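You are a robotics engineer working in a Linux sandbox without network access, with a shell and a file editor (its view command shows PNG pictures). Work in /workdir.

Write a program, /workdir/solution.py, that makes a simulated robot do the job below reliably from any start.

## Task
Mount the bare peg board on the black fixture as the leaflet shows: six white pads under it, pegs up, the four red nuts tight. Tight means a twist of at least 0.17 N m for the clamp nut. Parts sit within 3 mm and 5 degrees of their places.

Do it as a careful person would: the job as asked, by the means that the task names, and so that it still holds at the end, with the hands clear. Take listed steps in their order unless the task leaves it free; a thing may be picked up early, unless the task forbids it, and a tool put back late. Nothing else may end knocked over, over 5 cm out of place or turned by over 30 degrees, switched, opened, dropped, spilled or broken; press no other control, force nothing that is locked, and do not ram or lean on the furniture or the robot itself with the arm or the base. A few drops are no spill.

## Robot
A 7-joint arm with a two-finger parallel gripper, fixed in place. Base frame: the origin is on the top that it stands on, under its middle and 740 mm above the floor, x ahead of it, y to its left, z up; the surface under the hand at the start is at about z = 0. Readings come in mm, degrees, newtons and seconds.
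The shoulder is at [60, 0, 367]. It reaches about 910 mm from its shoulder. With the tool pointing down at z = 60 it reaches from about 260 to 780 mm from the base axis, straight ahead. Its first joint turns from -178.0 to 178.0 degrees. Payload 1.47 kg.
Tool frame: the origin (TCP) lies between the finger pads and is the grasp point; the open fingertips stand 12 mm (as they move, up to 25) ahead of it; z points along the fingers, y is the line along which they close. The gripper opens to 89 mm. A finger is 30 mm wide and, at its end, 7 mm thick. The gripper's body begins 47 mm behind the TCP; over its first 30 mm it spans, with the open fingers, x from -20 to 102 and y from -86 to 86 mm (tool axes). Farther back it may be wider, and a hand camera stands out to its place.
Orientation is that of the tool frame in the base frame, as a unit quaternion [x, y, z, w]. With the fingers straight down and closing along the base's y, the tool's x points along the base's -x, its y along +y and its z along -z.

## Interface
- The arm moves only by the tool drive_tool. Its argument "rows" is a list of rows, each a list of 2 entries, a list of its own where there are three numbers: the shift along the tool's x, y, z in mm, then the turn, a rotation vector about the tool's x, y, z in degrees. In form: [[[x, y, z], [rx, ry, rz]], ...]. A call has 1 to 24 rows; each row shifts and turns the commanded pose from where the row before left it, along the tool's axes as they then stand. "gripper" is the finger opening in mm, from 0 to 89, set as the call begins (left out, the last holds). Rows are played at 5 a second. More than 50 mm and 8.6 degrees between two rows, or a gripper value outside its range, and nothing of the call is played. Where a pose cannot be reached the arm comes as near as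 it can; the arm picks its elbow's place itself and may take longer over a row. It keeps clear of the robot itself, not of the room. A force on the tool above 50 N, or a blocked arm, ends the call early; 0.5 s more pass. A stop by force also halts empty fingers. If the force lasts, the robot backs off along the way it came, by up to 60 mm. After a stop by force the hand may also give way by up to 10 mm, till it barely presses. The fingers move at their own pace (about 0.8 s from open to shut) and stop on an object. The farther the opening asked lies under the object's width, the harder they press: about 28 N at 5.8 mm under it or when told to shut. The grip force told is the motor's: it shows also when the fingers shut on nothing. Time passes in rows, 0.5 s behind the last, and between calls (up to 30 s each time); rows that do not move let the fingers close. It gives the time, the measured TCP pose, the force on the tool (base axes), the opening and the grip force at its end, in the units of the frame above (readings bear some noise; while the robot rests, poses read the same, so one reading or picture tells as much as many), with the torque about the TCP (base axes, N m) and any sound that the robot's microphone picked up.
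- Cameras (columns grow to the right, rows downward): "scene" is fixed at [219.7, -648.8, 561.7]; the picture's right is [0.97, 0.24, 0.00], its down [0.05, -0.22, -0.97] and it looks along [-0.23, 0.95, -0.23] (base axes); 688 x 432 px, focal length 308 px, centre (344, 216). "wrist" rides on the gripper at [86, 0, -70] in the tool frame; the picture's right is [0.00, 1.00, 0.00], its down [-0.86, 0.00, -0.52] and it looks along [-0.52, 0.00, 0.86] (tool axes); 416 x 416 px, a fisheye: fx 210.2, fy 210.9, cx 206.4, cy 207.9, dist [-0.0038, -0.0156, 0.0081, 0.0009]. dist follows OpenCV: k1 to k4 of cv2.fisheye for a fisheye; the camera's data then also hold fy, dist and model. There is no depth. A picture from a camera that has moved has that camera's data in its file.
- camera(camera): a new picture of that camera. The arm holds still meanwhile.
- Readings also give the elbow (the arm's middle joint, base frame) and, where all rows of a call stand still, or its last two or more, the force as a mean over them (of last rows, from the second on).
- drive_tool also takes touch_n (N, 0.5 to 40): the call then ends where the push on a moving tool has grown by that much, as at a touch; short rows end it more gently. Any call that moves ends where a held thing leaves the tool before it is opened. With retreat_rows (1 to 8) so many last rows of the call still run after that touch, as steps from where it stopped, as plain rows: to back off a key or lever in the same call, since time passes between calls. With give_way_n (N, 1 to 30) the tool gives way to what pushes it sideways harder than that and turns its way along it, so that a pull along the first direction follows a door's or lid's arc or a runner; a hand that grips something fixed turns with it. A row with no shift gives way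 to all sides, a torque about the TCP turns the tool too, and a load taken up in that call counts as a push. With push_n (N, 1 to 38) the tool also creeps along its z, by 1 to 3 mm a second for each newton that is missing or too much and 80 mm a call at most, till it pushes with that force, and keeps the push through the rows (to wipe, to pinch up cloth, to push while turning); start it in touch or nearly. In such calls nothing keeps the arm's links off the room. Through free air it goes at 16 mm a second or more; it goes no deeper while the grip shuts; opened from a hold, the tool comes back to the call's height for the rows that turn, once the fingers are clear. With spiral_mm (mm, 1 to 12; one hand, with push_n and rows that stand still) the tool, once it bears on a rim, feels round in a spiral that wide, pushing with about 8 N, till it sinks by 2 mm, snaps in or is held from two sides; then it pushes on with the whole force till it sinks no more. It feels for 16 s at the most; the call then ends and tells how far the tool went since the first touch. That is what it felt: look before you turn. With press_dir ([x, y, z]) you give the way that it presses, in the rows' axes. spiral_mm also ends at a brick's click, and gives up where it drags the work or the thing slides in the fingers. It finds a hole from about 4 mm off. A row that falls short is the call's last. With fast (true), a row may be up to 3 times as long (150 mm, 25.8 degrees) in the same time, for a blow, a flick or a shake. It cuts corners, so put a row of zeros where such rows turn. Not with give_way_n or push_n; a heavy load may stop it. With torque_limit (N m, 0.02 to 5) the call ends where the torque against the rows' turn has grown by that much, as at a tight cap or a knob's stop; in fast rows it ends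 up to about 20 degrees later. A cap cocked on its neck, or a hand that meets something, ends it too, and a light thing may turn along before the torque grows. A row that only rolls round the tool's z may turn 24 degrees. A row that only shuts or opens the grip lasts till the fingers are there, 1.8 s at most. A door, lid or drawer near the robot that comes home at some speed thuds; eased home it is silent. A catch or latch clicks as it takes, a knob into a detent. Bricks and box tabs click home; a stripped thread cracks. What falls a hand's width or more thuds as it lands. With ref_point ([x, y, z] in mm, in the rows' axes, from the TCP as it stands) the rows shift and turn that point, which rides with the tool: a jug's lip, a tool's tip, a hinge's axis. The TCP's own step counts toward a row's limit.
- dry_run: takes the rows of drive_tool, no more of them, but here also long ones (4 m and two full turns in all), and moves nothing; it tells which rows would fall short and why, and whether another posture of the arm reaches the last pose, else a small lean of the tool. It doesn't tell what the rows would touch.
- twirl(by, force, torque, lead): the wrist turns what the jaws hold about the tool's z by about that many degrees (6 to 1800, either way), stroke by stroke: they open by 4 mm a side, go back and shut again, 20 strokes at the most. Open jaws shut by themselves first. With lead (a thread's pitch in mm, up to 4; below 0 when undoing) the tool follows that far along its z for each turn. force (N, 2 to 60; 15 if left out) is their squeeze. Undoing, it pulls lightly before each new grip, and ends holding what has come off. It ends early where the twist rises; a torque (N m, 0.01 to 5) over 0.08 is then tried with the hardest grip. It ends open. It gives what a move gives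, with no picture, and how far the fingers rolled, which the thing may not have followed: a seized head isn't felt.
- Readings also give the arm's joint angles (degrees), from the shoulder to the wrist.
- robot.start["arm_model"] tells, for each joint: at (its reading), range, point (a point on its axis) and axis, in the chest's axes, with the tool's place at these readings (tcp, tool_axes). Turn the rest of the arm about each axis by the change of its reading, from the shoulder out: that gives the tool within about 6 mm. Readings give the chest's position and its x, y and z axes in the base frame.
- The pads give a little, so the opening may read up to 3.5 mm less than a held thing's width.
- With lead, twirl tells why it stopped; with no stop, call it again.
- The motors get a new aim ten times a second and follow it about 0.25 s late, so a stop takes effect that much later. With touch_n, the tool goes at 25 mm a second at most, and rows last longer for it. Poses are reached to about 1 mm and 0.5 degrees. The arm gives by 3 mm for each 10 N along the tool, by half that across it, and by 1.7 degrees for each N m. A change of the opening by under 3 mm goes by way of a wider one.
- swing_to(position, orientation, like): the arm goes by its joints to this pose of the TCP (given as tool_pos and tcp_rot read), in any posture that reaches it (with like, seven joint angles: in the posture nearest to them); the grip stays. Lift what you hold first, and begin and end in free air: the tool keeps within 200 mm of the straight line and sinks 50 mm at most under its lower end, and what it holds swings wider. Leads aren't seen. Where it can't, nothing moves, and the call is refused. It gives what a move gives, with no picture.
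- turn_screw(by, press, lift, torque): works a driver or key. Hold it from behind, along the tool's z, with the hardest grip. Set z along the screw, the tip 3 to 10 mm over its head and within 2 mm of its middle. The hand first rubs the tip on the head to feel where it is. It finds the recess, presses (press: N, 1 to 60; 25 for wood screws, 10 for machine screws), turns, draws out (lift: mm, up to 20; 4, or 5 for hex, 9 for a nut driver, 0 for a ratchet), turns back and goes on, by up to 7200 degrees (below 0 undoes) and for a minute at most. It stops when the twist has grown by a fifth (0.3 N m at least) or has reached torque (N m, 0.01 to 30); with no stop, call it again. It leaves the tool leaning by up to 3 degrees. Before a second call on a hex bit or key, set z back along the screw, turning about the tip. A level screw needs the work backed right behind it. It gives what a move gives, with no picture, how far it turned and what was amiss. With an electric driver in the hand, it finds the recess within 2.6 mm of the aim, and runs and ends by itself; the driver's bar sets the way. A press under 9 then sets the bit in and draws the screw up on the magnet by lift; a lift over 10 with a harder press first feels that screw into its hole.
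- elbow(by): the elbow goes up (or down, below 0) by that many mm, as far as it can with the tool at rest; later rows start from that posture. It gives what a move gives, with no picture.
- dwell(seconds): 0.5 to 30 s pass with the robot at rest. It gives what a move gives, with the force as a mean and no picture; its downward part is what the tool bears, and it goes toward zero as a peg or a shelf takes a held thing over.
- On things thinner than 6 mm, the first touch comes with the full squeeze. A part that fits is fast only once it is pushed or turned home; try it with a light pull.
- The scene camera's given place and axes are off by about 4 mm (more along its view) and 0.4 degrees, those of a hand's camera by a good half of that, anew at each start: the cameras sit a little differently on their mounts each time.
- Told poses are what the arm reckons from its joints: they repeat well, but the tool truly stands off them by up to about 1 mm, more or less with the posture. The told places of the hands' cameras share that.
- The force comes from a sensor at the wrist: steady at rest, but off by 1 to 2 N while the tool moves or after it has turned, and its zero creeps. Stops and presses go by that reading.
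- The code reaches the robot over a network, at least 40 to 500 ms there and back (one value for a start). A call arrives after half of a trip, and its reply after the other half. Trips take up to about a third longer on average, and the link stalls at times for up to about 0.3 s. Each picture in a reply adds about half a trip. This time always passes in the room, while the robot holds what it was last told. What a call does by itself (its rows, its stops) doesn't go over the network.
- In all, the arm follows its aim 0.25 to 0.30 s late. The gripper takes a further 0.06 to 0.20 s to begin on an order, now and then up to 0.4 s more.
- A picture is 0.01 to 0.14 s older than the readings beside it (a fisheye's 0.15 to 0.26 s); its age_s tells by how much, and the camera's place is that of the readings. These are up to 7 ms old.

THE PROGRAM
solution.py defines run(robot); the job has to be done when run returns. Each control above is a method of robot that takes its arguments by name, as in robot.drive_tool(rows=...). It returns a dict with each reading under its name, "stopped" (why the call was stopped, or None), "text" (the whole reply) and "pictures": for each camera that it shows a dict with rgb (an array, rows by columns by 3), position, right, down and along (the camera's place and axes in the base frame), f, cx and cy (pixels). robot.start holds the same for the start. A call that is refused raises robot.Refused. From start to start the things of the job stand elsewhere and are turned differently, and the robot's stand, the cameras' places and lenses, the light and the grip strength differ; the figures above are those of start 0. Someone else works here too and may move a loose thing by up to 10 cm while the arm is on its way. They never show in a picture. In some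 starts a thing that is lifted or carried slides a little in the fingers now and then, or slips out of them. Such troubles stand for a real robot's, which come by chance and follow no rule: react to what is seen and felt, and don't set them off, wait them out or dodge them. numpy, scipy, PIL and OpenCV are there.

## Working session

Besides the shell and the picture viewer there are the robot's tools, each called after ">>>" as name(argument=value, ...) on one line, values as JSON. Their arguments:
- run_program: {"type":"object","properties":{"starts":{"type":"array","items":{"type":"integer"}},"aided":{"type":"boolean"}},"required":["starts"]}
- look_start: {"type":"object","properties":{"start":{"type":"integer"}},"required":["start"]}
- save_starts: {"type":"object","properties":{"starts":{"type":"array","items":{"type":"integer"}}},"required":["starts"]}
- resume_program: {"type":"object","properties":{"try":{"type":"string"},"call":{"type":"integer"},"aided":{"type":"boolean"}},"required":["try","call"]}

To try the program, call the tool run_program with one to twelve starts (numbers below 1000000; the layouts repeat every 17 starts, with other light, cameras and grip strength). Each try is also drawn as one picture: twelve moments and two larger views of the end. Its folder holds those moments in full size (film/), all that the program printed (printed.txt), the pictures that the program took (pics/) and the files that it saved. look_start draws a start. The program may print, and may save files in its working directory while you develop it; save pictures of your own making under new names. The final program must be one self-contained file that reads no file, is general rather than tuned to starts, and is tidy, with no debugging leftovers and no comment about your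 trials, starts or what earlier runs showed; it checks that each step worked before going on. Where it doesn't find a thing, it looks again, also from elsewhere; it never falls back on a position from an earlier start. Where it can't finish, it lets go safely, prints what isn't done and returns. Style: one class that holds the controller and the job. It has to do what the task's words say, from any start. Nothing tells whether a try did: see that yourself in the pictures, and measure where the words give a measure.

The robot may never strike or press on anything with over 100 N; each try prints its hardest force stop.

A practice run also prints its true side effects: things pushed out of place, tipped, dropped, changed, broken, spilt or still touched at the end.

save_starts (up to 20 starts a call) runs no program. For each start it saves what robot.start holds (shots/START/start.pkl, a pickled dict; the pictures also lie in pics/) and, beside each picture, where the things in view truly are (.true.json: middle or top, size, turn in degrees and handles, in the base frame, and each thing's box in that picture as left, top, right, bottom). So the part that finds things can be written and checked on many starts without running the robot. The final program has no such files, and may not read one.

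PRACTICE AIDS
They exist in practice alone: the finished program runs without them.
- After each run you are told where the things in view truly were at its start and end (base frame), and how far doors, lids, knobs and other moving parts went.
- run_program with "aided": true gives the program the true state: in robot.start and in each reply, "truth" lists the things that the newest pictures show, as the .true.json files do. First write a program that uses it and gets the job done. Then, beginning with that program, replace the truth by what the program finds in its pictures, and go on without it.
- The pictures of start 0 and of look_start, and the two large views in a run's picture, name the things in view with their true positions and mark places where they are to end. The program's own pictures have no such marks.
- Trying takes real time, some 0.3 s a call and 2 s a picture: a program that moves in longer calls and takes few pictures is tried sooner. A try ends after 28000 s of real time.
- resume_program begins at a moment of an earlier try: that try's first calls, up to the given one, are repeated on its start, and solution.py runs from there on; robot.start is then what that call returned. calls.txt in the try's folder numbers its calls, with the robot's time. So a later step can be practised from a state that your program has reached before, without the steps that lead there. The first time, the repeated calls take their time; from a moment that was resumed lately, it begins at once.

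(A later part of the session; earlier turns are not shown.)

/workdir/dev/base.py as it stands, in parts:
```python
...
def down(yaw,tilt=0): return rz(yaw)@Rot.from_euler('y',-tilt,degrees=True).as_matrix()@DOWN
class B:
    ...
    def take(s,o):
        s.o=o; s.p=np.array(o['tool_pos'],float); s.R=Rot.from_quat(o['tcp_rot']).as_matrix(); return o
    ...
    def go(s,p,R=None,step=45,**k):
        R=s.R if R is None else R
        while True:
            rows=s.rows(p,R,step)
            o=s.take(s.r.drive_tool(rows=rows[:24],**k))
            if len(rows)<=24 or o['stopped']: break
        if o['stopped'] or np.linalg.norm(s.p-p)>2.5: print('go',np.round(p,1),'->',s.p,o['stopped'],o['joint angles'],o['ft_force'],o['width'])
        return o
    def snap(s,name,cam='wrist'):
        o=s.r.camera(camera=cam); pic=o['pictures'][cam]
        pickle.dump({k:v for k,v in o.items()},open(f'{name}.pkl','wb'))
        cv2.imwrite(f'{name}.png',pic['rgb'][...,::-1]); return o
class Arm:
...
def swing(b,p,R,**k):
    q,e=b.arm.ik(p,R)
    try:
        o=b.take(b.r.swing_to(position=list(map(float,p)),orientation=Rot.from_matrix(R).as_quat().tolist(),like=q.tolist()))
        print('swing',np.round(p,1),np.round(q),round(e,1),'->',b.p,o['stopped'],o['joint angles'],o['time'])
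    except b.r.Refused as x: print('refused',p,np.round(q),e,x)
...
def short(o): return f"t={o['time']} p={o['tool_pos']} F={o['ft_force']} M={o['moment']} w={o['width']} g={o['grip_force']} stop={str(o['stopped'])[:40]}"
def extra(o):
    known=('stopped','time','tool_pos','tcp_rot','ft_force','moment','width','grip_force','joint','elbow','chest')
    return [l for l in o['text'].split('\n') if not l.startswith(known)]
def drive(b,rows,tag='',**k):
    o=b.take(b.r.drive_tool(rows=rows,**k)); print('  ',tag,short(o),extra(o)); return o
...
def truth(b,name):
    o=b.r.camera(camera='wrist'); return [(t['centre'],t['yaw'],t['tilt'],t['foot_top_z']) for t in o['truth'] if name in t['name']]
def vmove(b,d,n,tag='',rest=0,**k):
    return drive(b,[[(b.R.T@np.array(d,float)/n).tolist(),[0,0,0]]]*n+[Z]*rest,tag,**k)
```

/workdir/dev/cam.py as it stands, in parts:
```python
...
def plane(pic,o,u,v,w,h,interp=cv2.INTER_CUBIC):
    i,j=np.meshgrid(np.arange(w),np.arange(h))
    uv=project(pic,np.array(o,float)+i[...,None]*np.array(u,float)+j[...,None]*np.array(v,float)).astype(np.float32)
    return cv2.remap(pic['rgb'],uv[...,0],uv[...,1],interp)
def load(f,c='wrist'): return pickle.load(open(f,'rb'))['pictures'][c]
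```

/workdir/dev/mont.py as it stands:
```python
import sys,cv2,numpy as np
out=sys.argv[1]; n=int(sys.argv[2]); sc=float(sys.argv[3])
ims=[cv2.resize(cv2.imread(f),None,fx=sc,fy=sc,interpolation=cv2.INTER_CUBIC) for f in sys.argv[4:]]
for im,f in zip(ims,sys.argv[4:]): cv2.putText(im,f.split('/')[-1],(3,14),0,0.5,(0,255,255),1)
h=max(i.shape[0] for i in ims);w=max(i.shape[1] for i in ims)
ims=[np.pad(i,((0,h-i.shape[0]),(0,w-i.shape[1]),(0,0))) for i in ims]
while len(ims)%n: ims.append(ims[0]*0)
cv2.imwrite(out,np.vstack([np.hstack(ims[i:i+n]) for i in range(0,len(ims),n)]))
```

```bash
cd /workdir; grep -vE "^ +t=|open" $(ls -d runs/* | tail -1)/printed.txt | sed 's/\], \([-0-9.]*\), \([0-9]*\), \[[^]]*\])/ \1 \2)/g; s/\.0//g' | cut -c1-290
```

```text
swing [400 250 200] [ 36.   2.   0. 137.   0.  40.  36.] 0 -> [400.1 250.1 199.6] None [38.8, 2.6, -2.5, 137, 0.4, 40.6, 36.2] 3.9
--- pad 0 245 177 234
   close t=9.5 p=[245.4, 177.3, 26.1] F=[2.8, -0.5, 1.2] M=[09, 0.42, 02] w=30.8 g=22.2 stop=None ['mean force: [2.74, -0.68, 1.39]']
   fine 2 [-0.3 -0.1 -0.1]
   enter t=17.3 p=[438.5, 290.3, 47.6] F=[0.2, 1.2, -0.3] M=[02, -03, -01] w=30.8 g=21.8 stop=stopped in row 10: the force on the tool []
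   spiral t=34.9 p=[438, 291.3, 37.7] F=[7.8, -8.1, 7.7] M=[-0.12, -02, 04] w=30.8 g=21.7 stop=None ['mean force: [0.21, 0.59, 7.59]', 'the tool went since the first touch: [-0.6, 1.1, -0.2]']
   seat t=39.4 p=[438.2, 291.3, 37.6] F=[5.9, -9.5, 11.8] M=[-0.18, -03, 0] w=30.8 g=21.7 stop=None []
[([438, 290, 19 0 0), ([253, 422, 7 -4 0), ([424, 140, 7 91 0), ([262, 274, 7 40 0), ([123, 230, 7 -161 0), ([255, 365, 7 -158 0)]
go [438.1 291.7  90. ] -> [429.4 297.2  83.7] None [38.9, 26.9, -0.1, 127.1, 0.3, 26.2, 7.6] [0, 0.1, -0.2] 42.2
--- pad 1 253 422 266
   close t=48.7 p=[252.9, 421.6, 26.6] F=[-0.7, 0.2, -0.5] M=[-03, -0.12, -01] w=0 g=18.2 stop=None ['mean force: [-0.72, 07, -0.47]']
   fine 2 [-0.3  0.   0.1]
   enter t=56.9 p=[381.9, 290.1, 47.7] F=[-0.2, -0.2, 0.5] M=[0, -01, 0] w=0 g=17.6 stop=stopped in row 10: the force on the tool []
   spiral t=73.9 p=[381.6, 293.2, 47.8] F=[-2, -4, 7.7] M=[-0.12, 05, -02] w=0 g=17.9 stop=None ['mean force: [-1.67, -3.4, 7.81]', 'the tool went since the first touch: [-0.4, 2.9, 0]']
   seat t=75.6 p=[381.1, 293.6, 47.8] F=[-0.3, -1.2, 2.1] M=[-02, 03, 01] w=0 g=18 stop=stopped in row 5: the force on the tool  []
[([438, 290, 19 0 0), ([209, 481, 7 -5 0), ([424, 140, 7 91 0), ([262, 274, 7 40 0), ([123, 230, 7 -161 0), ([255, 365, 7 -158 0)]
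--- pad 2 424 140 181
   close t=85.1 p=[423.5, 139.8, 25.9] F=[0.1, -0.1, 0.1] M=[02, 02, 0] w=30.8 g=22.2 stop=None ['mean force: [08, 0.15, -02]']
go [494. 346.  80.] -> [497.  345.6  81.1] None [36.4, 38.1, 2, 107.2, -2.1, 34.7, 10] [0.1, 0.3, 0] 30.8
   fine 2 [0.7 0.6 0.5]
   enter t=94.1 p=[494.6, 346.6, 64.6] F=[-0.3, 0, 0.3] M=[-02, 01, 01] w=30.8 g=21.8 stop=stopped in row 8: the force on the tool  []
   spiral t=98.2 p=[494, 346.5, 38.1] F=[-0.4, -0.2, 0.9] M=[-02, -02, 0] w=30.8 g=22.1 stop=stopped in row 3: it sank and bears agai ['mean force: [-0.99, -0.62, 3.78]', 'the tool went since the first touch: [-0.6, -0.3, -26.1]']
   seat t=102.3 p=[493.9, 346.5, 38.1] F=[-0.2, -0.1, 0.3] M=[0, -01, 0] w=30.8 g=22.3 stop=stopped in row 18: the force on the tool []
[([438, 290, 19 0 0), ([209, 481, 7 -5 0), ([494, 346, 19 120 0), ([262, 274, 7 40 0), ([123, 230, 7 -161 0), ([255, 365, 7 -158 0)]
--- pad 3 262 274 250
go [262.  274.   26.5] -> [266.3 273.1  32.4] None [46.9, 23.6, 2.1, 152.1, -20.3, 4.2, -0.4] [2.8, -6.2, 14.2] 50.9
   close t=109.5 p=[270.4, 272.3, 39] F=[-0.7, 0, 3.4] M=[-0.11, -07, -01] w=10.6 g=3.8 stop=stopped in row 1: the force on the tool  ['mean force: [4.11, -8.82, 193]', 'stops so far: 1, the hardest at 50 N']
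go [262. 274.  80.] -> [260.8 272.9  76.7] None [43.1, 12.7, 8.1, 155.4, -15.7, 11.8, -2.1] [-0.8, -0.2, -0.7] 0
   fine 2 [0.3 0.4 0.4]
   enter t=117.1 p=[495.6, 234.5, 63] F=[0, -0.1, 0.4] M=[0, 01, 01] w=0 g=17.9 stop=stopped in row 9: the force on the tool  ['stops so far: 1, the hardest at 50 N']
   spiral t=134.3 p=[496.1, 232.9, 62.9] F=[0, 1.7, 8.2] M=[07, 03, -01] w=0 g=17.6 stop=None ['mean force: [-0.2, 1.36, 83]', 'the tool went since the first touch: [0.5, -1.7, 0]', 'stops so far: 1, the hardest at 50 N']
   seat t=135.6 p=[496.2, 232.5, 62.9] F=[-0.3, -0.7, 1.2] M=[-01, 02, 0] w=0 g=18.1 stop=stopped in row 4: the force on the tool  ['stops so far: 1, the hardest at 50 N']
[([438, 290, 19 0 0), ([209, 481, 7 -5 0), ([494, 346, 19 120 0), ([275, 270, 7 46 0), ([123, 230, 7 -161 0), ([255, 365, 7 -158 0)]
--- pad 4 123 230 229
go [123. 230.  90.] -> [133.7 229.7  90.3] None [51.4, -4, 24, 174.5, 8.6, 8.9, 18.2] [0.3, 0.4, 0] 47.9
go [123. 230.  50.] -> [131.3 230.1  79.3] None [47.6, 0.5, 24.1, 174.2, -3.9, 5.1, 27.1] [-0.5, 0.1, 0] 47.9
go [123.  230.   26.5] -> [130.6 230.   78.3] None [47.6, 0.9, 23.6, 174.2, -5.9, 4.7, 28.5] [-0.4, -0.1, 0.2] 47.9
   close t=144.9 p=[132.5, 232.2, 77.8] F=[5.4, 1.5, -0.2] M=[01, 0.11, 0.11] w=0 g=18.2 stop=None ['mean force: [9.6, -2.18, 0.57]', 'stops so far: 1, the hardest at 50 N']
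go [326. 348.  80.] -> [324.9 344.   77.8] None [40.1, 23.6, 10.8, 135.4, -10.4, 22.2, 29.8] [-0.1, 0.1, 0] 0
   fine 2 [1.2 0.  0.2]
   enter t=152.6 p=[326.8, 347.9, 62.9] F=[-0.2, 0, 0.4] M=[-03, -02, 01] w=0 g=17.1 stop=stopped in row 10: the force on the tool ['stops so far: 1, the hardest at 50 N']
   spiral t=169.8 p=[326.4, 350.7, 62.8] F=[-0.4, -4.1, 8.3] M=[-0.14, -02, 01] w=0 g=17.9 stop=None ['mean force: [-0.2, -3.42, 8]', 'the tool went since the first touch: [-0.4, 2.5, 0]', 'stops so far: 1, the hardest at 50 N']
   seat t=171.1 p=[325.3, 351.5, 62.9] F=[0.4, -0.5, 0.8] M=[01, 01, 0] w=0 g=18.6 stop=stopped in row 4: the force on the tool  ['stops so far: 1, the hardest at 50 N']
[([438, 290, 19 0 0), ([209, 481, 7 -5 0), ([494, 346, 19 120 0), ([275, 270, 7 46 0), ([123, 230, 7 -161 0), ([255, 365, 7 -158 0)]
--- pad 5 255 365 2320000000000003
   close t=178.7 p=[255, 364.5, 26.6] F=[-0.4, 0, -0.1] M=[0, -05, -01] w=30.8 g=21.4 stop=None ['mean force: [-0.2, 0.18, -0.18]', 'stops so far: 1, the hardest at 50 N']
   fine 1 [ 0.1 -0.1 -0.2]
   enter t=184.7 p=[323.1, 233.7, 65.2] F=[0, 0, 0.3] M=[01, -02, 0] w=30.8 g=22.6 stop=stopped in row 6: the force on the tool  ['stops so far: 1, the hardest at 50 N']
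   spiral t=190.4 p=[325.2, 233.8, 38.5] F=[-0.2, 0.1, 1.3] M=[-01, -02, 0] w=30.8 g=22.1 stop=stopped in row 3: it sank and bears agai ['mean force: [0.1, -0.11, 4.8]', 'the tool went since the first touch: [1.9, -0.3, -26.7]', 'stops so far: 1, the hardest at 50 N']
   seat t=194.7 p=[325.6, 234.1, 38.5] F=[-0.1, 0.2, 0.6] M=[-03, -01, 0] w=30.8 g=21.7 stop=stopped in row 19: the force on the tool ['stops so far: 1, the hardest at 50 N']
[([438, 290, 19 0 0), ([209, 481, 7 -5 0), ([494, 346, 19 120 0), ([275, 270, 7 46 0), ([123, 230, 7 -161 0), ([326, 234, 19 180 0)]
swing [600 290 200] [ 30.  25.   0. 113. -32.  23.  57.] 0 -> [600.3 290.4 200.4] None [29.3, 25.2, 0.3, 112.8, -31.4, 23.2, 56.6] 200.3
   fine 0 [-0.1 -0.1 -0.1]
   probe t=207.4 p=[599.4, 289.8, 68.5] F=[0, 0.1, 0.5] M=[01, 02, 0] w=43.7 g=0.5 stop=stopped in row 21: the force on the tool ['stops so far: 1, the hardest at 50 N']
   corner [595.75887338 289.69482525  40.77472029]
   close t=209.6 p=[599.6, 290.2, 69.2] F=[-0.4, -0.1, 2.5] M=[-01, -04, -02] w=38 g=22.4 stop=None ['mean force: [-0.33, -02, 2.1]', 'stops so far: 1, the hardest at 50 N']
   lift t=212.1 p=[598.8, 289.9, 79.7] F=[-0.2, 0.1, -0.6] M=[-02, 03, -02] w=38 g=22.2 stop=None ['mean force: [0.11, 02, -0.51]', 'stops so far: 1, the hardest at 50 N']
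[([685, 289, 57 0 0)]
go [324.6 290.2  81.2] -> [325.8 289.   83.3] None [105.2, 28.5, -55.5, 150, -56.3, -3.2, 112.9] [0.2, 0.2, -0.4] 38
[105.2, 28.5, -55.5, 150, -56.3, -3.2, 112.9]
   fine 1 [ 0.1 -0.2  0.6]
[([410, 290, 49 0 0)]
   lower t=223.2 p=[325, 290.2, 48.5] F=[0, -0.1, 0.6] M=[-08, 06, 0] w=38 g=21.3 stop=stopped in row 21: the force on the tool ['stops so far: 1, the hardest at 50 N']
[([411, 290, 26 0 0)]
[([411, 290, 26 0 0)]
swing [400 250 200] [ 36.   2.   0. 137.   0.  40.  36.] 0 -> [400.7 250.1 200.7] None [37.8, 2.6, -1.4, 136.8, 0, 40.8, 36.3] 230.3
```

```bash
cd /workdir; (cd runs/009_start3; python3 ../../dev/mont.py ../../dev/a.png 4 1.2 p0a.png p0b.png p0c.png p0d.png p1a.png p2c.png p3b.png p4b.png b1.png b2.png b4.png b5.png); cat dev/base.py > solution.py; cat >> solution.py <<'E'
def fine(b,p,R):
    for i in range(3):
        b.go(p,R)
        if np.linalg.norm((b.p-p)[:2])<0.3: break
    print('   fine',i,np.round(b.p-p,1))
def tw(b,**k):
    o=b.take(robot_.twirl(**k)); print('  twirl',k,short(o),o['joint angles'][6],extra(o)); return o
def run(robot):
    global robot_; robot_=robot
    b=B(robot); b.arm=Arm(robot.start)
    for k,(x,y,yaw,g) in enumerate([(604,314,180,(494,346)),(185,222,230,(326,234))]):
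        b.go([x,y,100],down(yaw),gripper=40); fine(b,np.array([x,y,55]),down(yaw)); b.snap(f'n{k}a'); b.go([x,y,30.5])
        drive(b,[Z]*5,'close',gripper=0); b.snap(f'n{k}b')
        b.go([x,y,85]); R=down(200)
        b.go([g[0],g[1],85],R); fine(b,np.array([g[0],g[1],38.7+30.5+3]),R); b.snap(f'n{k}c')
        o=vmove(b,[0,0,-8],16,'enter',touch_n=2); print(truth(b,'nut'))
        if k==1: drive(b,[Z]*3,'spiral',push_n=8,spiral_mm=3); print(truth(b,'nut'))
        for i in range(5):
            o=tw(b,by=900,force=15,torque=0.25,lead=1.0); print(truth(b,'nut')); b.snap(f'n{k}d{i}')
            if o['stopped'] : break
        vmove(b,[0,0,40],4)
E
```

```text
(no output)
```

View /workdir/dev/a.png

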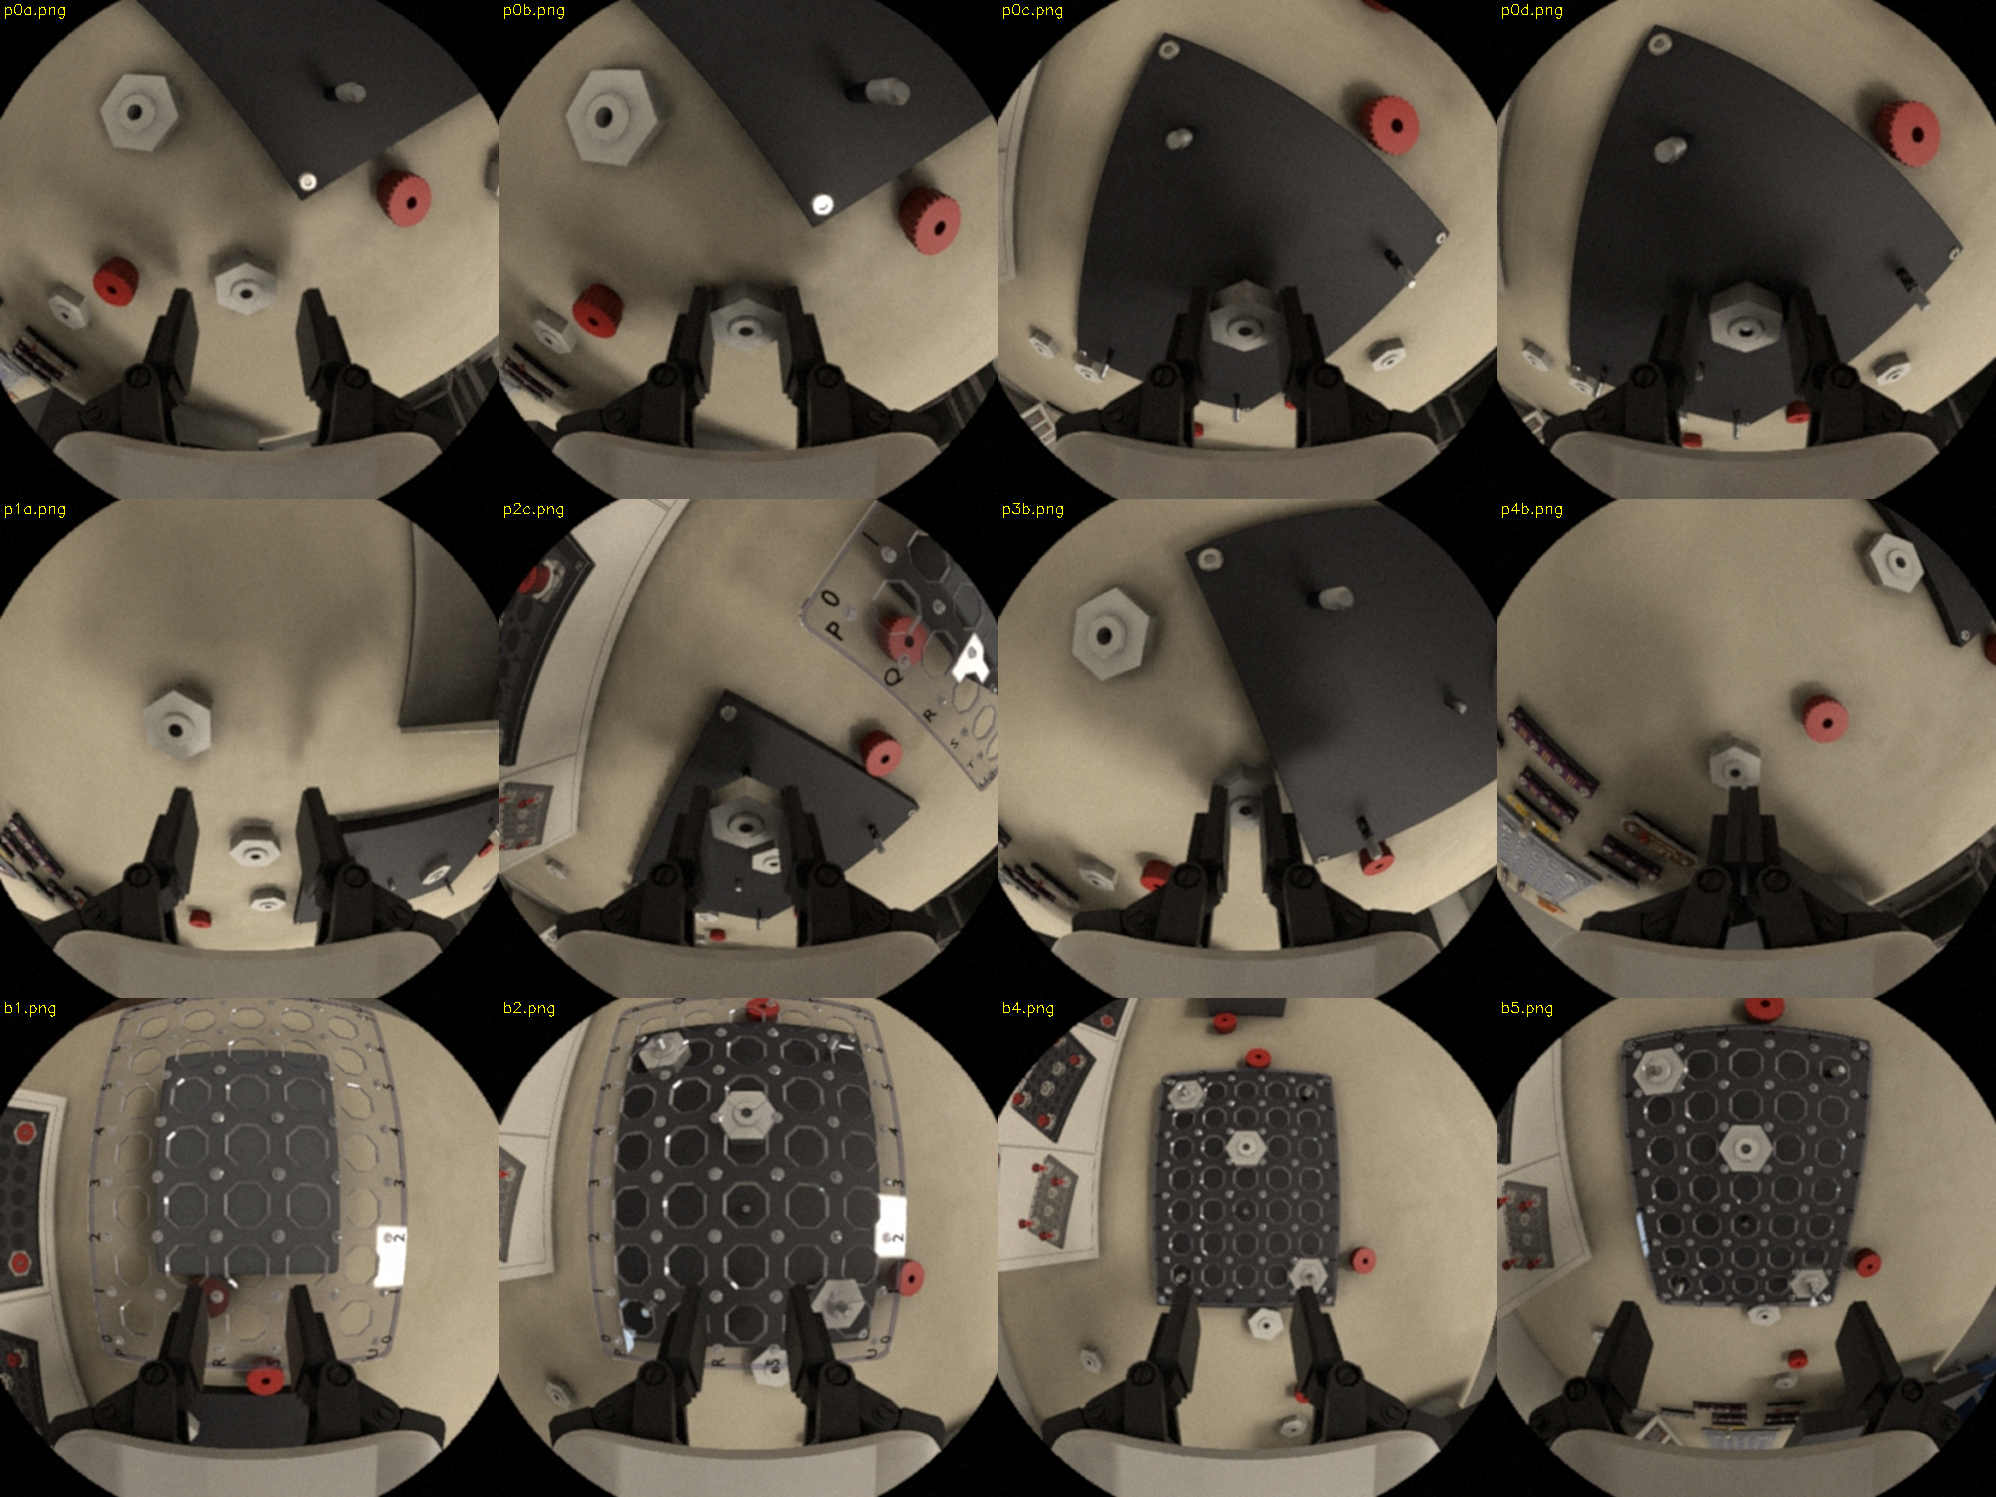

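>>> resume_program(try="runs/009_start3", call=141, aided=true)

```text
start 3: the program ran to its end; ended at 601 s after 53 calls; force stops 1, the hardest at 50 N; side effects: none; picture: runs/010_start3/film.png
truly, at the start (base frame, mm): spacer pad middle [245.0, 177.0, 7.0], turned 24.0 degrees; spacer pad middle [253.0, 422.0, 7.0], turned -4.0 degrees; spacer pad middle [424.0, 140.0, 7.0], turned 91.0 degrees; spacer pad middle [262.0, 274.0, 7.0], turned 40.0 degrees; spacer pad middle [123.0, 230.0, 7.0], turned -161.0 degrees; spacer pad middle [255.0, 365.0, 7.0], turned -158.0 degrees; bare peg board middle [685.0, 290.0, 47.0], turned 0.0 degrees; clamp nut middle [338.0, 174.0, 8.0], turned -78.0 degrees; clamp nut middle [544.0, 278.0, 8.0], turned 126.0 degrees; clamp nut middle [185.0, 222.0, 8.0], turned 117.0 degrees; clamp nut middle [604.0, 314.0, 8.0], turned -112.0 degrees; fixture leaflet middle [550.0, 540.0, 133.0], turned -1.0 degrees; four-stud bridge middle [20.0, 335.0, 12.0], turned 0.0 degrees; brown led block middle [20.0, 215.0, 13.0], turned 0.0 degrees
truly, at the end (base frame, mm): spacer pad middle [438.0, 290.0, 19.0], turned 0.0 degrees; spacer pad middle [209.0, 481.0, 7.0], turned -5.0 degrees; spacer pad middle [494.0, 346.0, 19.0], turned 120.0 degrees; spacer pad middle [275.0, 270.0, 7.0], turned 46.0 degrees; spacer pad middle [123.0, 230.0, 7.0], turned -161.0 degrees; spacer pad middle [326.0, 234.0, 19.0], turned 180.0 degrees; bare peg board middle [411.0, 290.0, 26.0], turned 0.0 degrees; clamp nut middle [338.0, 174.0, 8.0], turned -78.0 degrees; clamp nut middle [544.0, 278.0, 8.0], turned 126.0 degrees; clamp nut middle [326.0, 234.0, 34.0], turned 64.0 degrees; clamp nut middle [494.0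, 346.0, 34.0], turned 77.0 degrees; brown led block middle [20.0, 215.0, 13.0], turned 0.0 degrees; four-stud bridge middle [20.0, 335.0, 12.0], turned 0.0 degrees; three-stud bridge middle [-35.0, 215.0, 12.0], turned 0.0 degrees; fixture leaflet middle [550.0, 540.0, 133.0], turned -1.0 degrees; three-stud bridge middle [-35.0, 320.0, 12.0], turned 0.0 degrees
0.0] w=23.2 g=21.5 stop=None ['mean force: [-0.34, 0.03, -0.05]', 'stops so far: 1, the hardest at 50 N']
   fine 1 [ 0.2  0.  -0.4]
   enter t=429.2 p=[326.4, 233.9, 67.5] F=[-0.4, 0.1, -0.4] M=[0.02, 0.05, 0.0] w=23.2 g=22.0 stop=stopped in row 10: the force on the tool ['stops so far: 1, the hardest at 50 N']
[([338.0, 174.0, 8.0], -78.0, 0, [0.0, 16.0]), ([544.0, 278.0, 8.0], 126.0, 0, [0.0, 16.0]), ([327.0, 234.0, 46.0], 87.0, 0, [38.0, 54.0]), ([494.0, 346.0, 34.0], 77.0, 0, [26.0, 42.0])]
   spiral t=446.7 p=[325.4, 234.1, 61.5] F=[10.2, -0.5, 0.8] M=[0.02, -0.15, 0.02] w=23.2 g=21.7 stop=None ['mean force: [0.5, -0.23, 7.04]', 'the tool went since the first touch: [-0.6, 0.0, -0.8]', 'stops so far: 1, the hardest at 50 N']
[([338.0, 174.0, 8.0], -78.0, 0, [0.0, 16.0]), ([544.0, 278.0, 8.0], 126.0, 0, [0.0, 16.0]), ([326.0, 234.0, 40.0], 86.0, 0, [32.0, 48.0]), ([494.0, 346.0, 34.0], 77.0, 0, [26.0, 42.0])]
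  twirl {'by': 900, 'force': 15, 'torque': 0.25, 'lead': 1.0} t=496.8 p=[326.0, 234.0, 59.9] F=[-2.1, 0.5, -1.5] M=[-0.07, -0.33, 0.0] w=35.7 g=0.1 stop=None 172.3 ['mean force: [-2.7, 0.34, -2.03]', 'stops so far: 1, the hardest at 50 N', 'fingers rolled: 900.0', 'strokes: 6']
[([338.0, 174.0, 8.0], -78.0, 0, [0.0, 16.0]), ([544.0, 278.0, 8.0], 126.0, 0, [0.0, 16.0]), ([326.0, 234.0, 38.0], -94.0, 0, [30.0, 46.0]), ([494.0, 346.0, 34.0], 77.0, 0, [26.0, 42.0])]
  twirl {'by': 900, 'force': 15, 'torque': 0.25, 'lead': 1.0} t=557.1 p=[325.6, 234.1, 57.3] F=[-2.3, 0.4, -1.7] M=[-0.05, -0.36, 0.0] w=35.7 g=0.0 stop=None 169.7 ['mean force: [-2.3, 0.42, -1.6]', 'stops so far: 1, the hardest at 50 N', 'fingers rolled: 900.0', 'strokes: 6']
[([338.0, 174.0, 8.0], -78.0, 0, [0.0, 16.0]), ([544.0, 278.0, 8.0], 126.0, 0, [0.0, 16.0]), ([326.0, 234.0, 35.0], 85.0, 0, [27.0, 43.0]), ([494.0, 346.0, 34.0], 77.0, 0, [26.0, 42.0])]
  twirl {'by': 900, 'force': 15, 'torque': 0.25, 'lead': 1.0} t=599.4 p=[324.9, 233.8, 56.0] F=[-0.1, 0.1, -0.1] M=[0.0, -0.02, 0.0] w=35.7 g=0.1 stop=the twist at the wrist rose to the torqu 44.9 ['mean force: [0.3, -0.15, -0.27]', 'stops so far: 1, the hardest at 50 N', 'fingers rolled: 364.0', 'strokes: 5']
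[([338.0, 174.0, 8.0], -78.0, 0, [0.0, 16.0]), ([544.0, 278.0, 8.0], 126.0, 0, [0.0, 16.0]), ([326.0, 234.0, 34.0], 64.0, 0, [26.0, 42.0]), ([494.0, 346.0, 34.0], 77.0, 0, [26.0, 42.0])]
    t=601.0 p=[324.7, 234.0, 95.9] F=[-0.1, -0.8, -0.3] M=[0.13, -0.02, 0.0] w=35.7 g=0.1 stop=None ['stops so far: 1, the hardest at 50 N']
```

```bash
cd /workdir; sed "s/'stops so far[^']*'//" runs/010_start3/printed.txt | grep -v '^\[(' | cut -c1-330; grep '^\[(' runs/010_start3/printed.txt | head -5 | awk -F'\\), \\(' '{print $4}'; grep -i -m3 "twist" runs/010_start3/printed.txt runs/010_start3/calls.txt | cut -c1-100; (cd runs/010_start3; python3 ../../dev/mont.py ../../dev/a.png 4 1.2 n0a.png n0b.png n0c.png n0d0.png n1a.png n1c.png n1d0.png n1d2.png)
```

```text
   fine 2 [ 0.2 -0.1  1.3]
   close t=239.4 p=[604.0, 313.8, 29.9] F=[-0.2, 0.0, -0.2] M=[0.0, -0.03, 0.0] w=23.2 g=21.5 stop=None ['mean force: [-0.21, -0.04, -0.26]', ]
   fine 2 [0.2 0.8 0.3]
   enter t=249.5 p=[493.6, 346.3, 64.3] F=[-0.3, -0.1, 0.0] M=[0.02, -0.04, 0.0] w=23.2 g=22.5 stop=None []
  twirl {'by': 900, 'force': 15, 'torque': 0.25, 'lead': 1.0} t=308.1 p=[493.4, 346.0, 61.8] F=[0.0, 0.0, -0.1] M=[0.0, -0.01, 0.0] w=35.7 g=0.1 stop=None 23.6 ['mean force: [-0.12, 0.07, -0.17]', , 'fingers rolled: 900.0', 'strokes: 7']
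  twirl {'by': 900, 'force': 15, 'torque': 0.25, 'lead': 1.0} t=367.0 p=[493.8, 346.6, 58.4] F=[-0.1, 0.2, 0.0] M=[-0.02, -0.01, 0.0] w=35.7 g=0.0 stop=None 25.5 ['mean force: [-0.11, 0.1, -0.07]', , 'fingers rolled: 900.0', 'strokes: 7']
  twirl {'by': 900, 'force': 15, 'torque': 0.25, 'lead': 1.0} t=411.4 p=[494.0, 346.7, 56.1] F=[0.0, 0.2, -0.3] M=[-0.01, 0.01, -0.01] w=35.7 g=0.1 stop=the twist at the wrist rose to the torqu 33.5 ['mean force: [-0.01, -0.06, 0.04]', , 'fingers rolled: 533.0', 'strokes: 6']
    t=413.0 p=[493.6, 346.6, 95.8] F=[0.2, 0.1, 0.0] M=[-0.02, 0.04, 0.0] w=35.7 g=0.0 stop=None []
   fine 2 [0.6 0.5 0.8]
   close t=420.7 p=[184.8, 222.0, 29.7] F=[-0.3, 0.1, 0.1] M=[0.0, -0.04, 0.0] w=23.2 g=21.5 stop=None ['mean force: [-0.34, 0.03, -0.05]', ]
   fine 1 [ 0.2  0.  -0.4]
   enter t=429.2 p=[326.4, 233.9, 67.5] F=[-0.4, 0.1, -0.4] M=[0.02, 0.05, 0.0] w=23.2 g=22.0 stop=stopped in row 10: the force on the tool []
   spiral t=446.7 p=[325.4, 234.1, 61.5] F=[10.2, -0.5, 0.8] M=[0.02, -0.15, 0.02] w=23.2 g=21.7 stop=None ['mean force: [0.5, -0.23, 7.04]', 'the tool went since the first touch: [-0.6, 0.0, -0.8]', ]
  twirl {'by': 900, 'force': 15, 'torque': 0.25, 'lead': 1.0} t=496.8 p=[326.0, 234.0, 59.9] F=[-2.1, 0.5, -1.5] M=[-0.07, -0.33, 0.0] w=35.7 g=0.1 stop=None 172.3 ['mean force: [-2.7, 0.34, -2.03]', , 'fingers rolled: 900.0', 'strokes: 6']
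  twirl {'by': 900, 'force': 15, 'torque': 0.25, 'lead': 1.0} t=557.1 p=[325.6, 234.1, 57.3] F=[-2.3, 0.4, -1.7] M=[-0.05, -0.36, 0.0] w=35.7 g=0.0 stop=None 169.7 ['mean force: [-2.3, 0.42, -1.6]', , 'fingers rolled: 900.0', 'strokes: 6']
  twirl {'by': 900, 'force': 15, 'torque': 0.25, 'lead': 1.0} t=599.4 p=[324.9, 233.8, 56.0] F=[-0.1, 0.1, -0.1] M=[0.0, -0.02, 0.0] w=35.7 g=0.1 stop=the twist at the wrist rose to the torqu 44.9 ['mean force: [0.3, -0.15, -0.27]', , 'fingers rolled: 364.0', 'strokes: 5']
    t=601.0 p=[324.7, 234.0, 95.9] F=[-0.1, -0.8, -0.3] M=[0.13, -0.02, 0.0] w=35.7 g=0.1 stop=None []
[494.0, 346.0, 43.0], -92.0, 0, [35.0, 51.0])]
[494.0, 346.0, 38.0], 87.0, 0, [30.0, 46.0])]
[494.0, 346.0, 36.0], -94.0, 0, [28.0, 44.0])]
[494.0, 346.0, 34.0], 77.0, 0, [26.0, 42.0])]
[494.0, 346.0, 34.0], 77.0, 0, [26.0, 42.0])]
runs/010_start3/printed.txt:  twirl {'by': 900, 'force': 15, 'torque': 0.25, 'lead': 1.0} t=411.4 p=
runs/010_start3/printed.txt:  twirl {'by': 900, 'force': 15, 'torque': 0.25, 'lead': 1.0} t=599.4 p=
```

View /workdir/dev/a.png

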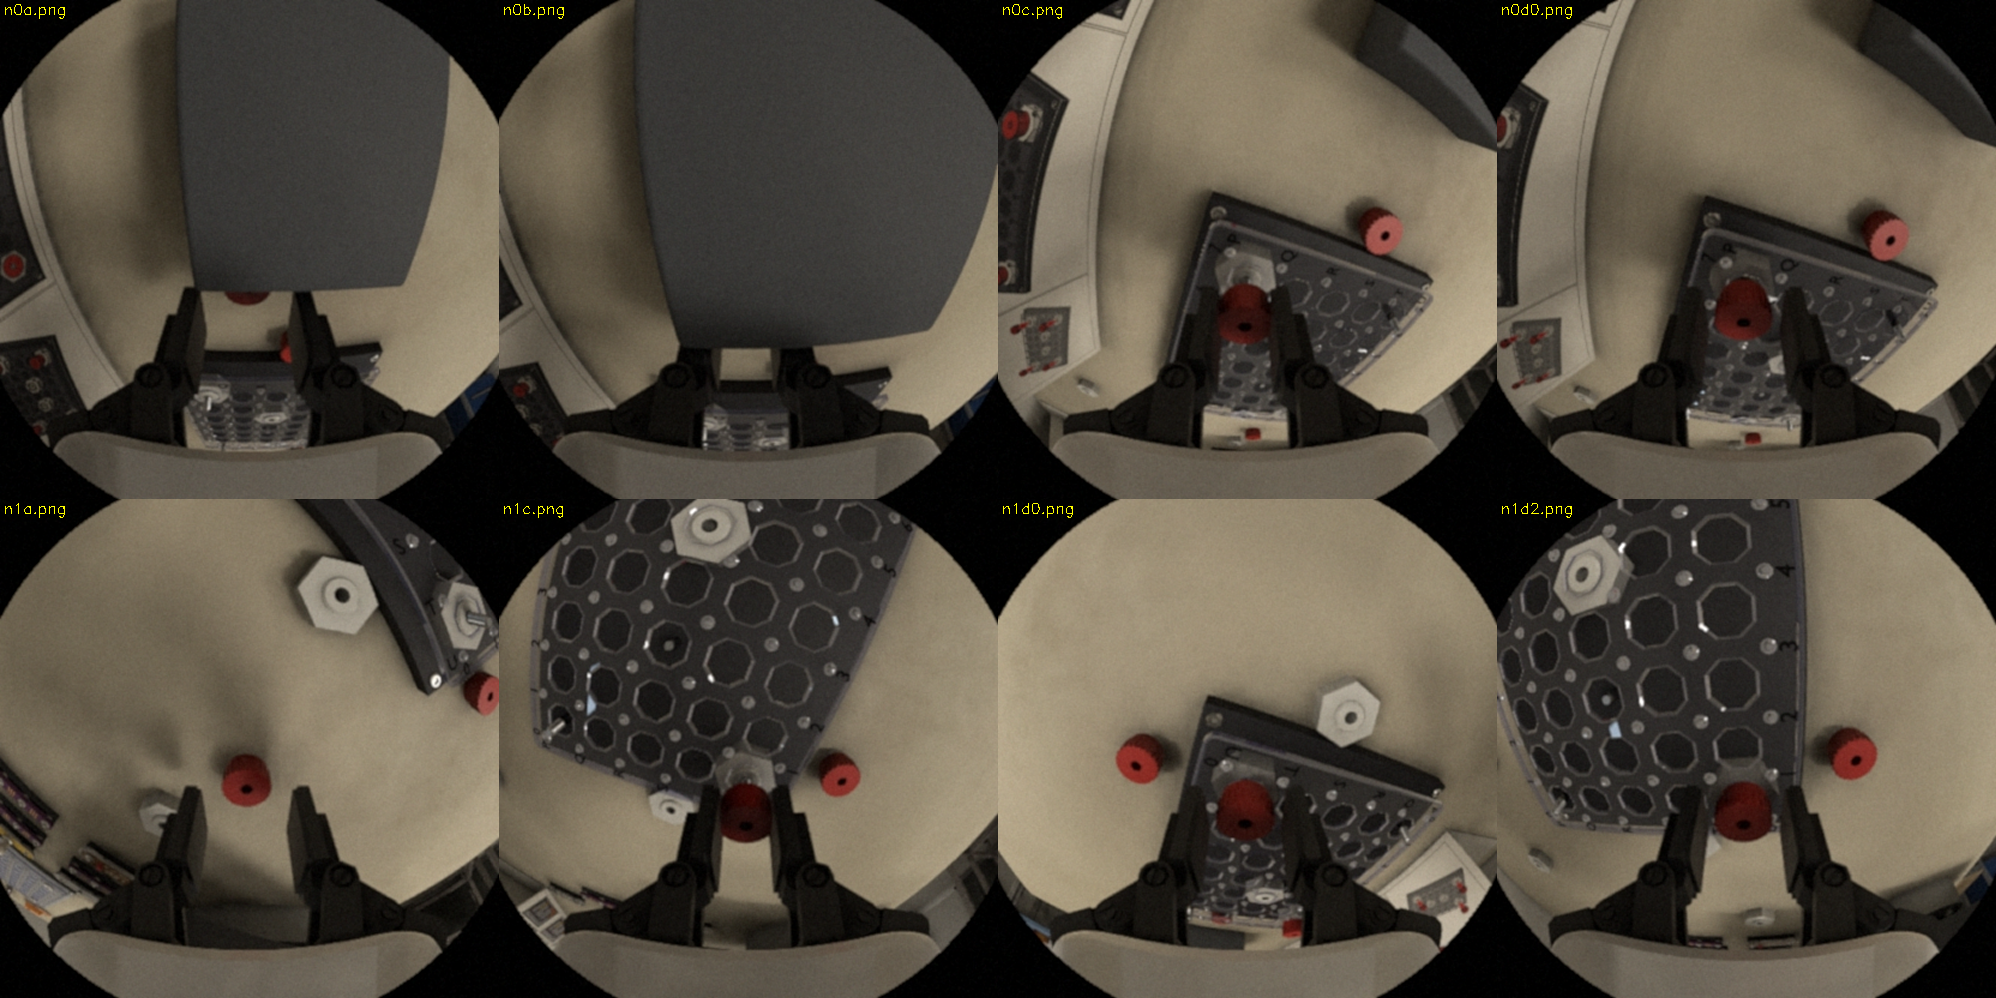

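```bash
cd /workdir; cat > dev/t4.py <<'E'
import sys; sys.path.insert(0,'dev')
from cam import *
ims=[]
for s in (4,9,16,13,1,10):
    p=load(f'shots/{s}/start.pkl','scene')
    im=plane(p,[-300,300,100],[1,0,0],[0,-1,0],600,600)
    im=(255*(im/255)**0.6).astype(np.uint8)
    for k in range(0,600,50):
        for l in range(0,600,50): cv2.drawMarker(im,(k,l),(0,255,0) if (k,l)!=(300,300) else (255,0,0),0,8)
    ims.append(im)
cv2.imwrite('dev/a.png',np.vstack([np.hstack(ims[:3]),np.hstack(ims[3:])])[...,::-1])
E
python3 dev/t4.py; cat dev/base.py > solution.py; cat >> solution.py <<'E'
def dry(b,p,R):
    rv=Rot.from_matrix(b.R.T@R).as_rotvec(degrees=True)
    o=b.r.dry_run(rows=[[(b.R.T@(np.array(p)-b.p)).tolist(),rv.tolist()]])
    print('dry',p,{k:v for k,v in o.items() if k not in('truth','pictures','text')}); print('   ',o['text'][:600])
def run(robot):
    b=B(robot); b.arm=Arm(robot.start)
    swing(b,[400,0,200],down(180))
    for p,yaw in [((123,230,26),240),((123,230,26),270),((173,83,26),180),((173,83,26),210),((185,39,26),180),((74,253,26),270),((55,-195,26),90),((142,-170,26),130),((400,0,26),180),((900,0,26),180)]:
        dry(b,p,down(yaw))
    dry(b,(400,0,26),down(0))
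E
```

```text
(no output)
```

View /workdir/dev/a.png

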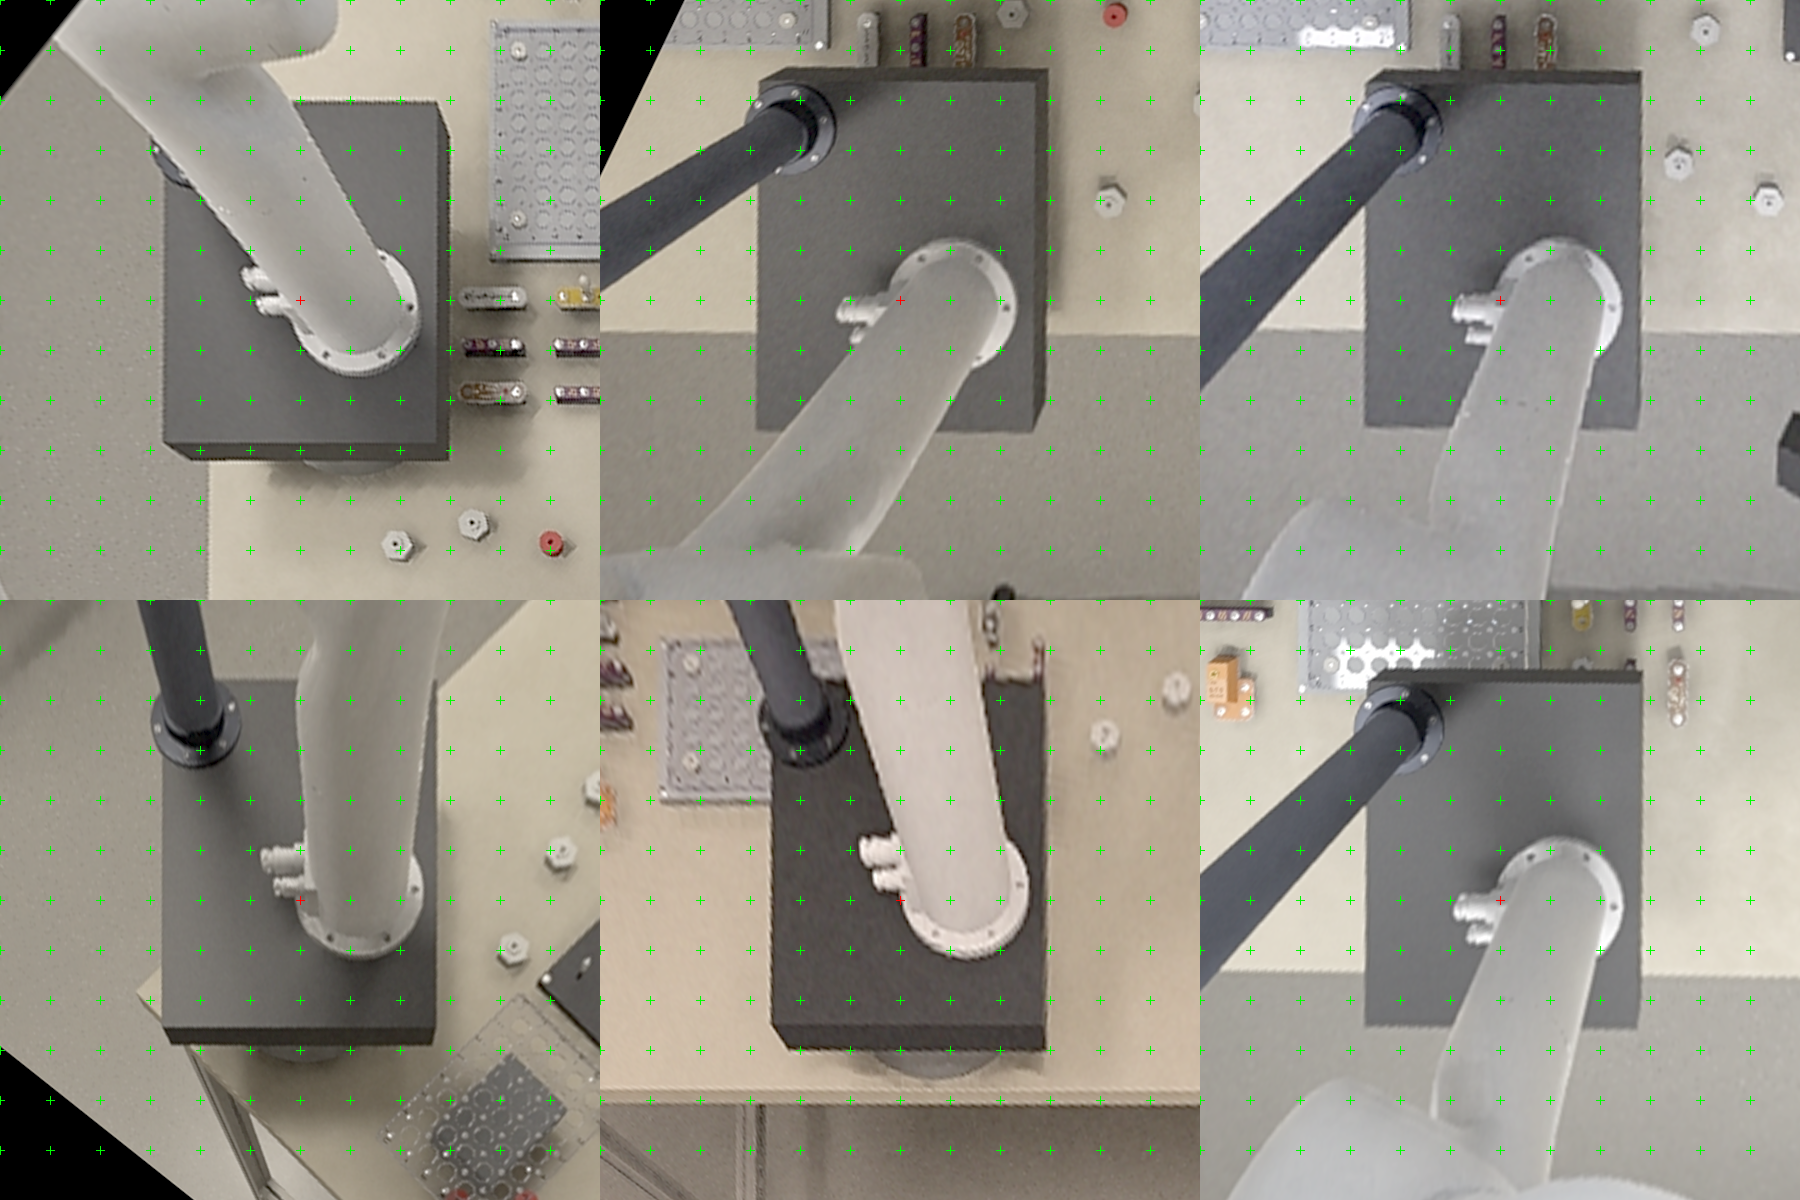

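>>> run_program(starts=[16], aided=true)

```text
start 16: the program ran to its end; ended at 5 s after 12 calls; force stops 0; side effects: none; picture: runs/011_start16/film.png
truly, at the start (base frame, mm): spacer pad middle [275.0, 41.0, 7.0], turned 28.0 degrees; spacer pad middle [173.0, 83.0, 7.0], turned -54.0 degrees; spacer pad middle [203.0, 237.0, 7.0], turned -130.0 degrees; spacer pad middle [158.0, 518.0, 7.0], turned -103.0 degrees; spacer pad middle [401.0, 145.0, 7.0], turned 89.0 degrees; spacer pad middle [408.0, 413.0, 7.0], turned 48.0 degrees; bare peg board middle [685.0, 290.0, 47.0], turned 0.0 degrees; clamp nut middle [161.0, 350.0, 8.0], turned 145.0 degrees; clamp nut middle [288.0, 407.0, 8.0], turned -130.0 degrees; clamp nut middle [476.0, 164.0, 8.0], turned -50.0 degrees; clamp nut middle [211.0, 355.0, 8.0], turned -31.0 degrees; brown led block middle [20.0, 215.0, 13.0], turned 0.0 degrees
truly, at the end (base frame, mm): spacer pad middle [275.0, 41.0, 7.0], turned 28.0 degrees; spacer pad middle [173.0, 83.0, 7.0], turned -54.0 degrees; spacer pad middle [203.0, 237.0, 7.0], turned -130.0 degrees; spacer pad middle [158.0, 518.0, 7.0], turned -103.0 degrees; spacer pad middle [401.0, 145.0, 7.0], turned 89.0 degrees; spacer pad middle [408.0, 413.0, 7.0], turned 48.0 degrees; bare peg board middle [685.0, 290.0, 47.0], turned 0.0 degrees; clamp nut middle [161.0, 350.0, 8.0], turned 145.0 degrees; clamp nut middle [288.0, 407.0, 8.0], turned -130.0 degrees; clamp nut middle [476.0, 164.0, 8.0], turned -50.0 degrees; clamp nut middle [211.0, 355.0, 8.0], turned -31.0 degrees
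 the last pose from here; it does with the tool turned by [-11.0, -11.0, 0.0] degrees about the base axes)"}
    would fall short: row 1 (row 1: the arm would meet the robot's body; short by 109.0 mm and 24.0 degrees; no clear posture reaches the last pose from here; it does with the tool turned by [-11.0, -11.0, 0.0] degrees about the base axes)
dry (173, 83, 26) {'stopped': None, 'every row is in reach': ''}
    every row is in reach
dry (173, 83, 26) {'stopped': None, 'would fall short': "row 1 (row 1: the arm would meet the robot's body; short by 17.0 mm and 2.0 degrees; no clear posture reaches the last pose from here; it does with the tool turned by [4.0, 14.0, 0.0] degrees about the base axes)"}
    would fall short: row 1 (row 1: the arm would meet the robot's body; short by 17.0 mm and 2.0 degrees; no clear posture reaches the last pose from here; it does with the tool turned by [4.0, 14.0, 0.0] degrees about the base axes)
dry (185, 39, 26) {'stopped': None, 'would fall short': "row 1 (row 1: the arm would meet the robot's body; short by 16.0 mm and 0.0 degrees; no clear posture reaches the last pose from here; it does with the tool turned by [-11.0, 11.0, 0.0] degrees about the base axes)"}
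    would fall short: row 1 (row 1: the arm would meet the robot's body; short by 16.0 mm and 0.0 degrees; no clear posture reaches the last pose from here; it does with the tool turned by [-11.0, 11.0, 0.0] degrees about the base axes)
dry (74, 253, 26) {'stopped': None, 'would fall short': "row 1 (row 1: the arm would meet the robot's body; short by 164.0 mm and 33.0 degrees; another posture of the arm reaches the last pose)"}
    would fall short: row 1 (row 1: the arm would meet the robot's body; short by 164.0 mm and 33.0 degrees; another posture of the arm reaches the last pose)
dry (55, -195, 26) {'stopped': None, 'every row is in reach': ''}
    every row is in reach
dry (142, -170, 26) {'stopped': None, 'every row is in reach': ''}
    every row is in reach
dry (400, 0, 26) {'stopped': None, 'every row is in reach': ''}
    every row is in reach
dry (900, 0, 26) {'stopped': None, 'would fall short': 'row 1 (row 1: the arm is stretched; short by 125.0 mm and 0.0 degrees; no clear posture reaches the last pose from here)'}
    would fall short: row 1 (row 1: the arm is stretched; short by 125.0 mm and 0.0 degrees; no clear posture reaches the last pose from here)
dry (400, 0, 26) {'stopped': None, 'every row is in reach': ''}
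    every row is in reach
```

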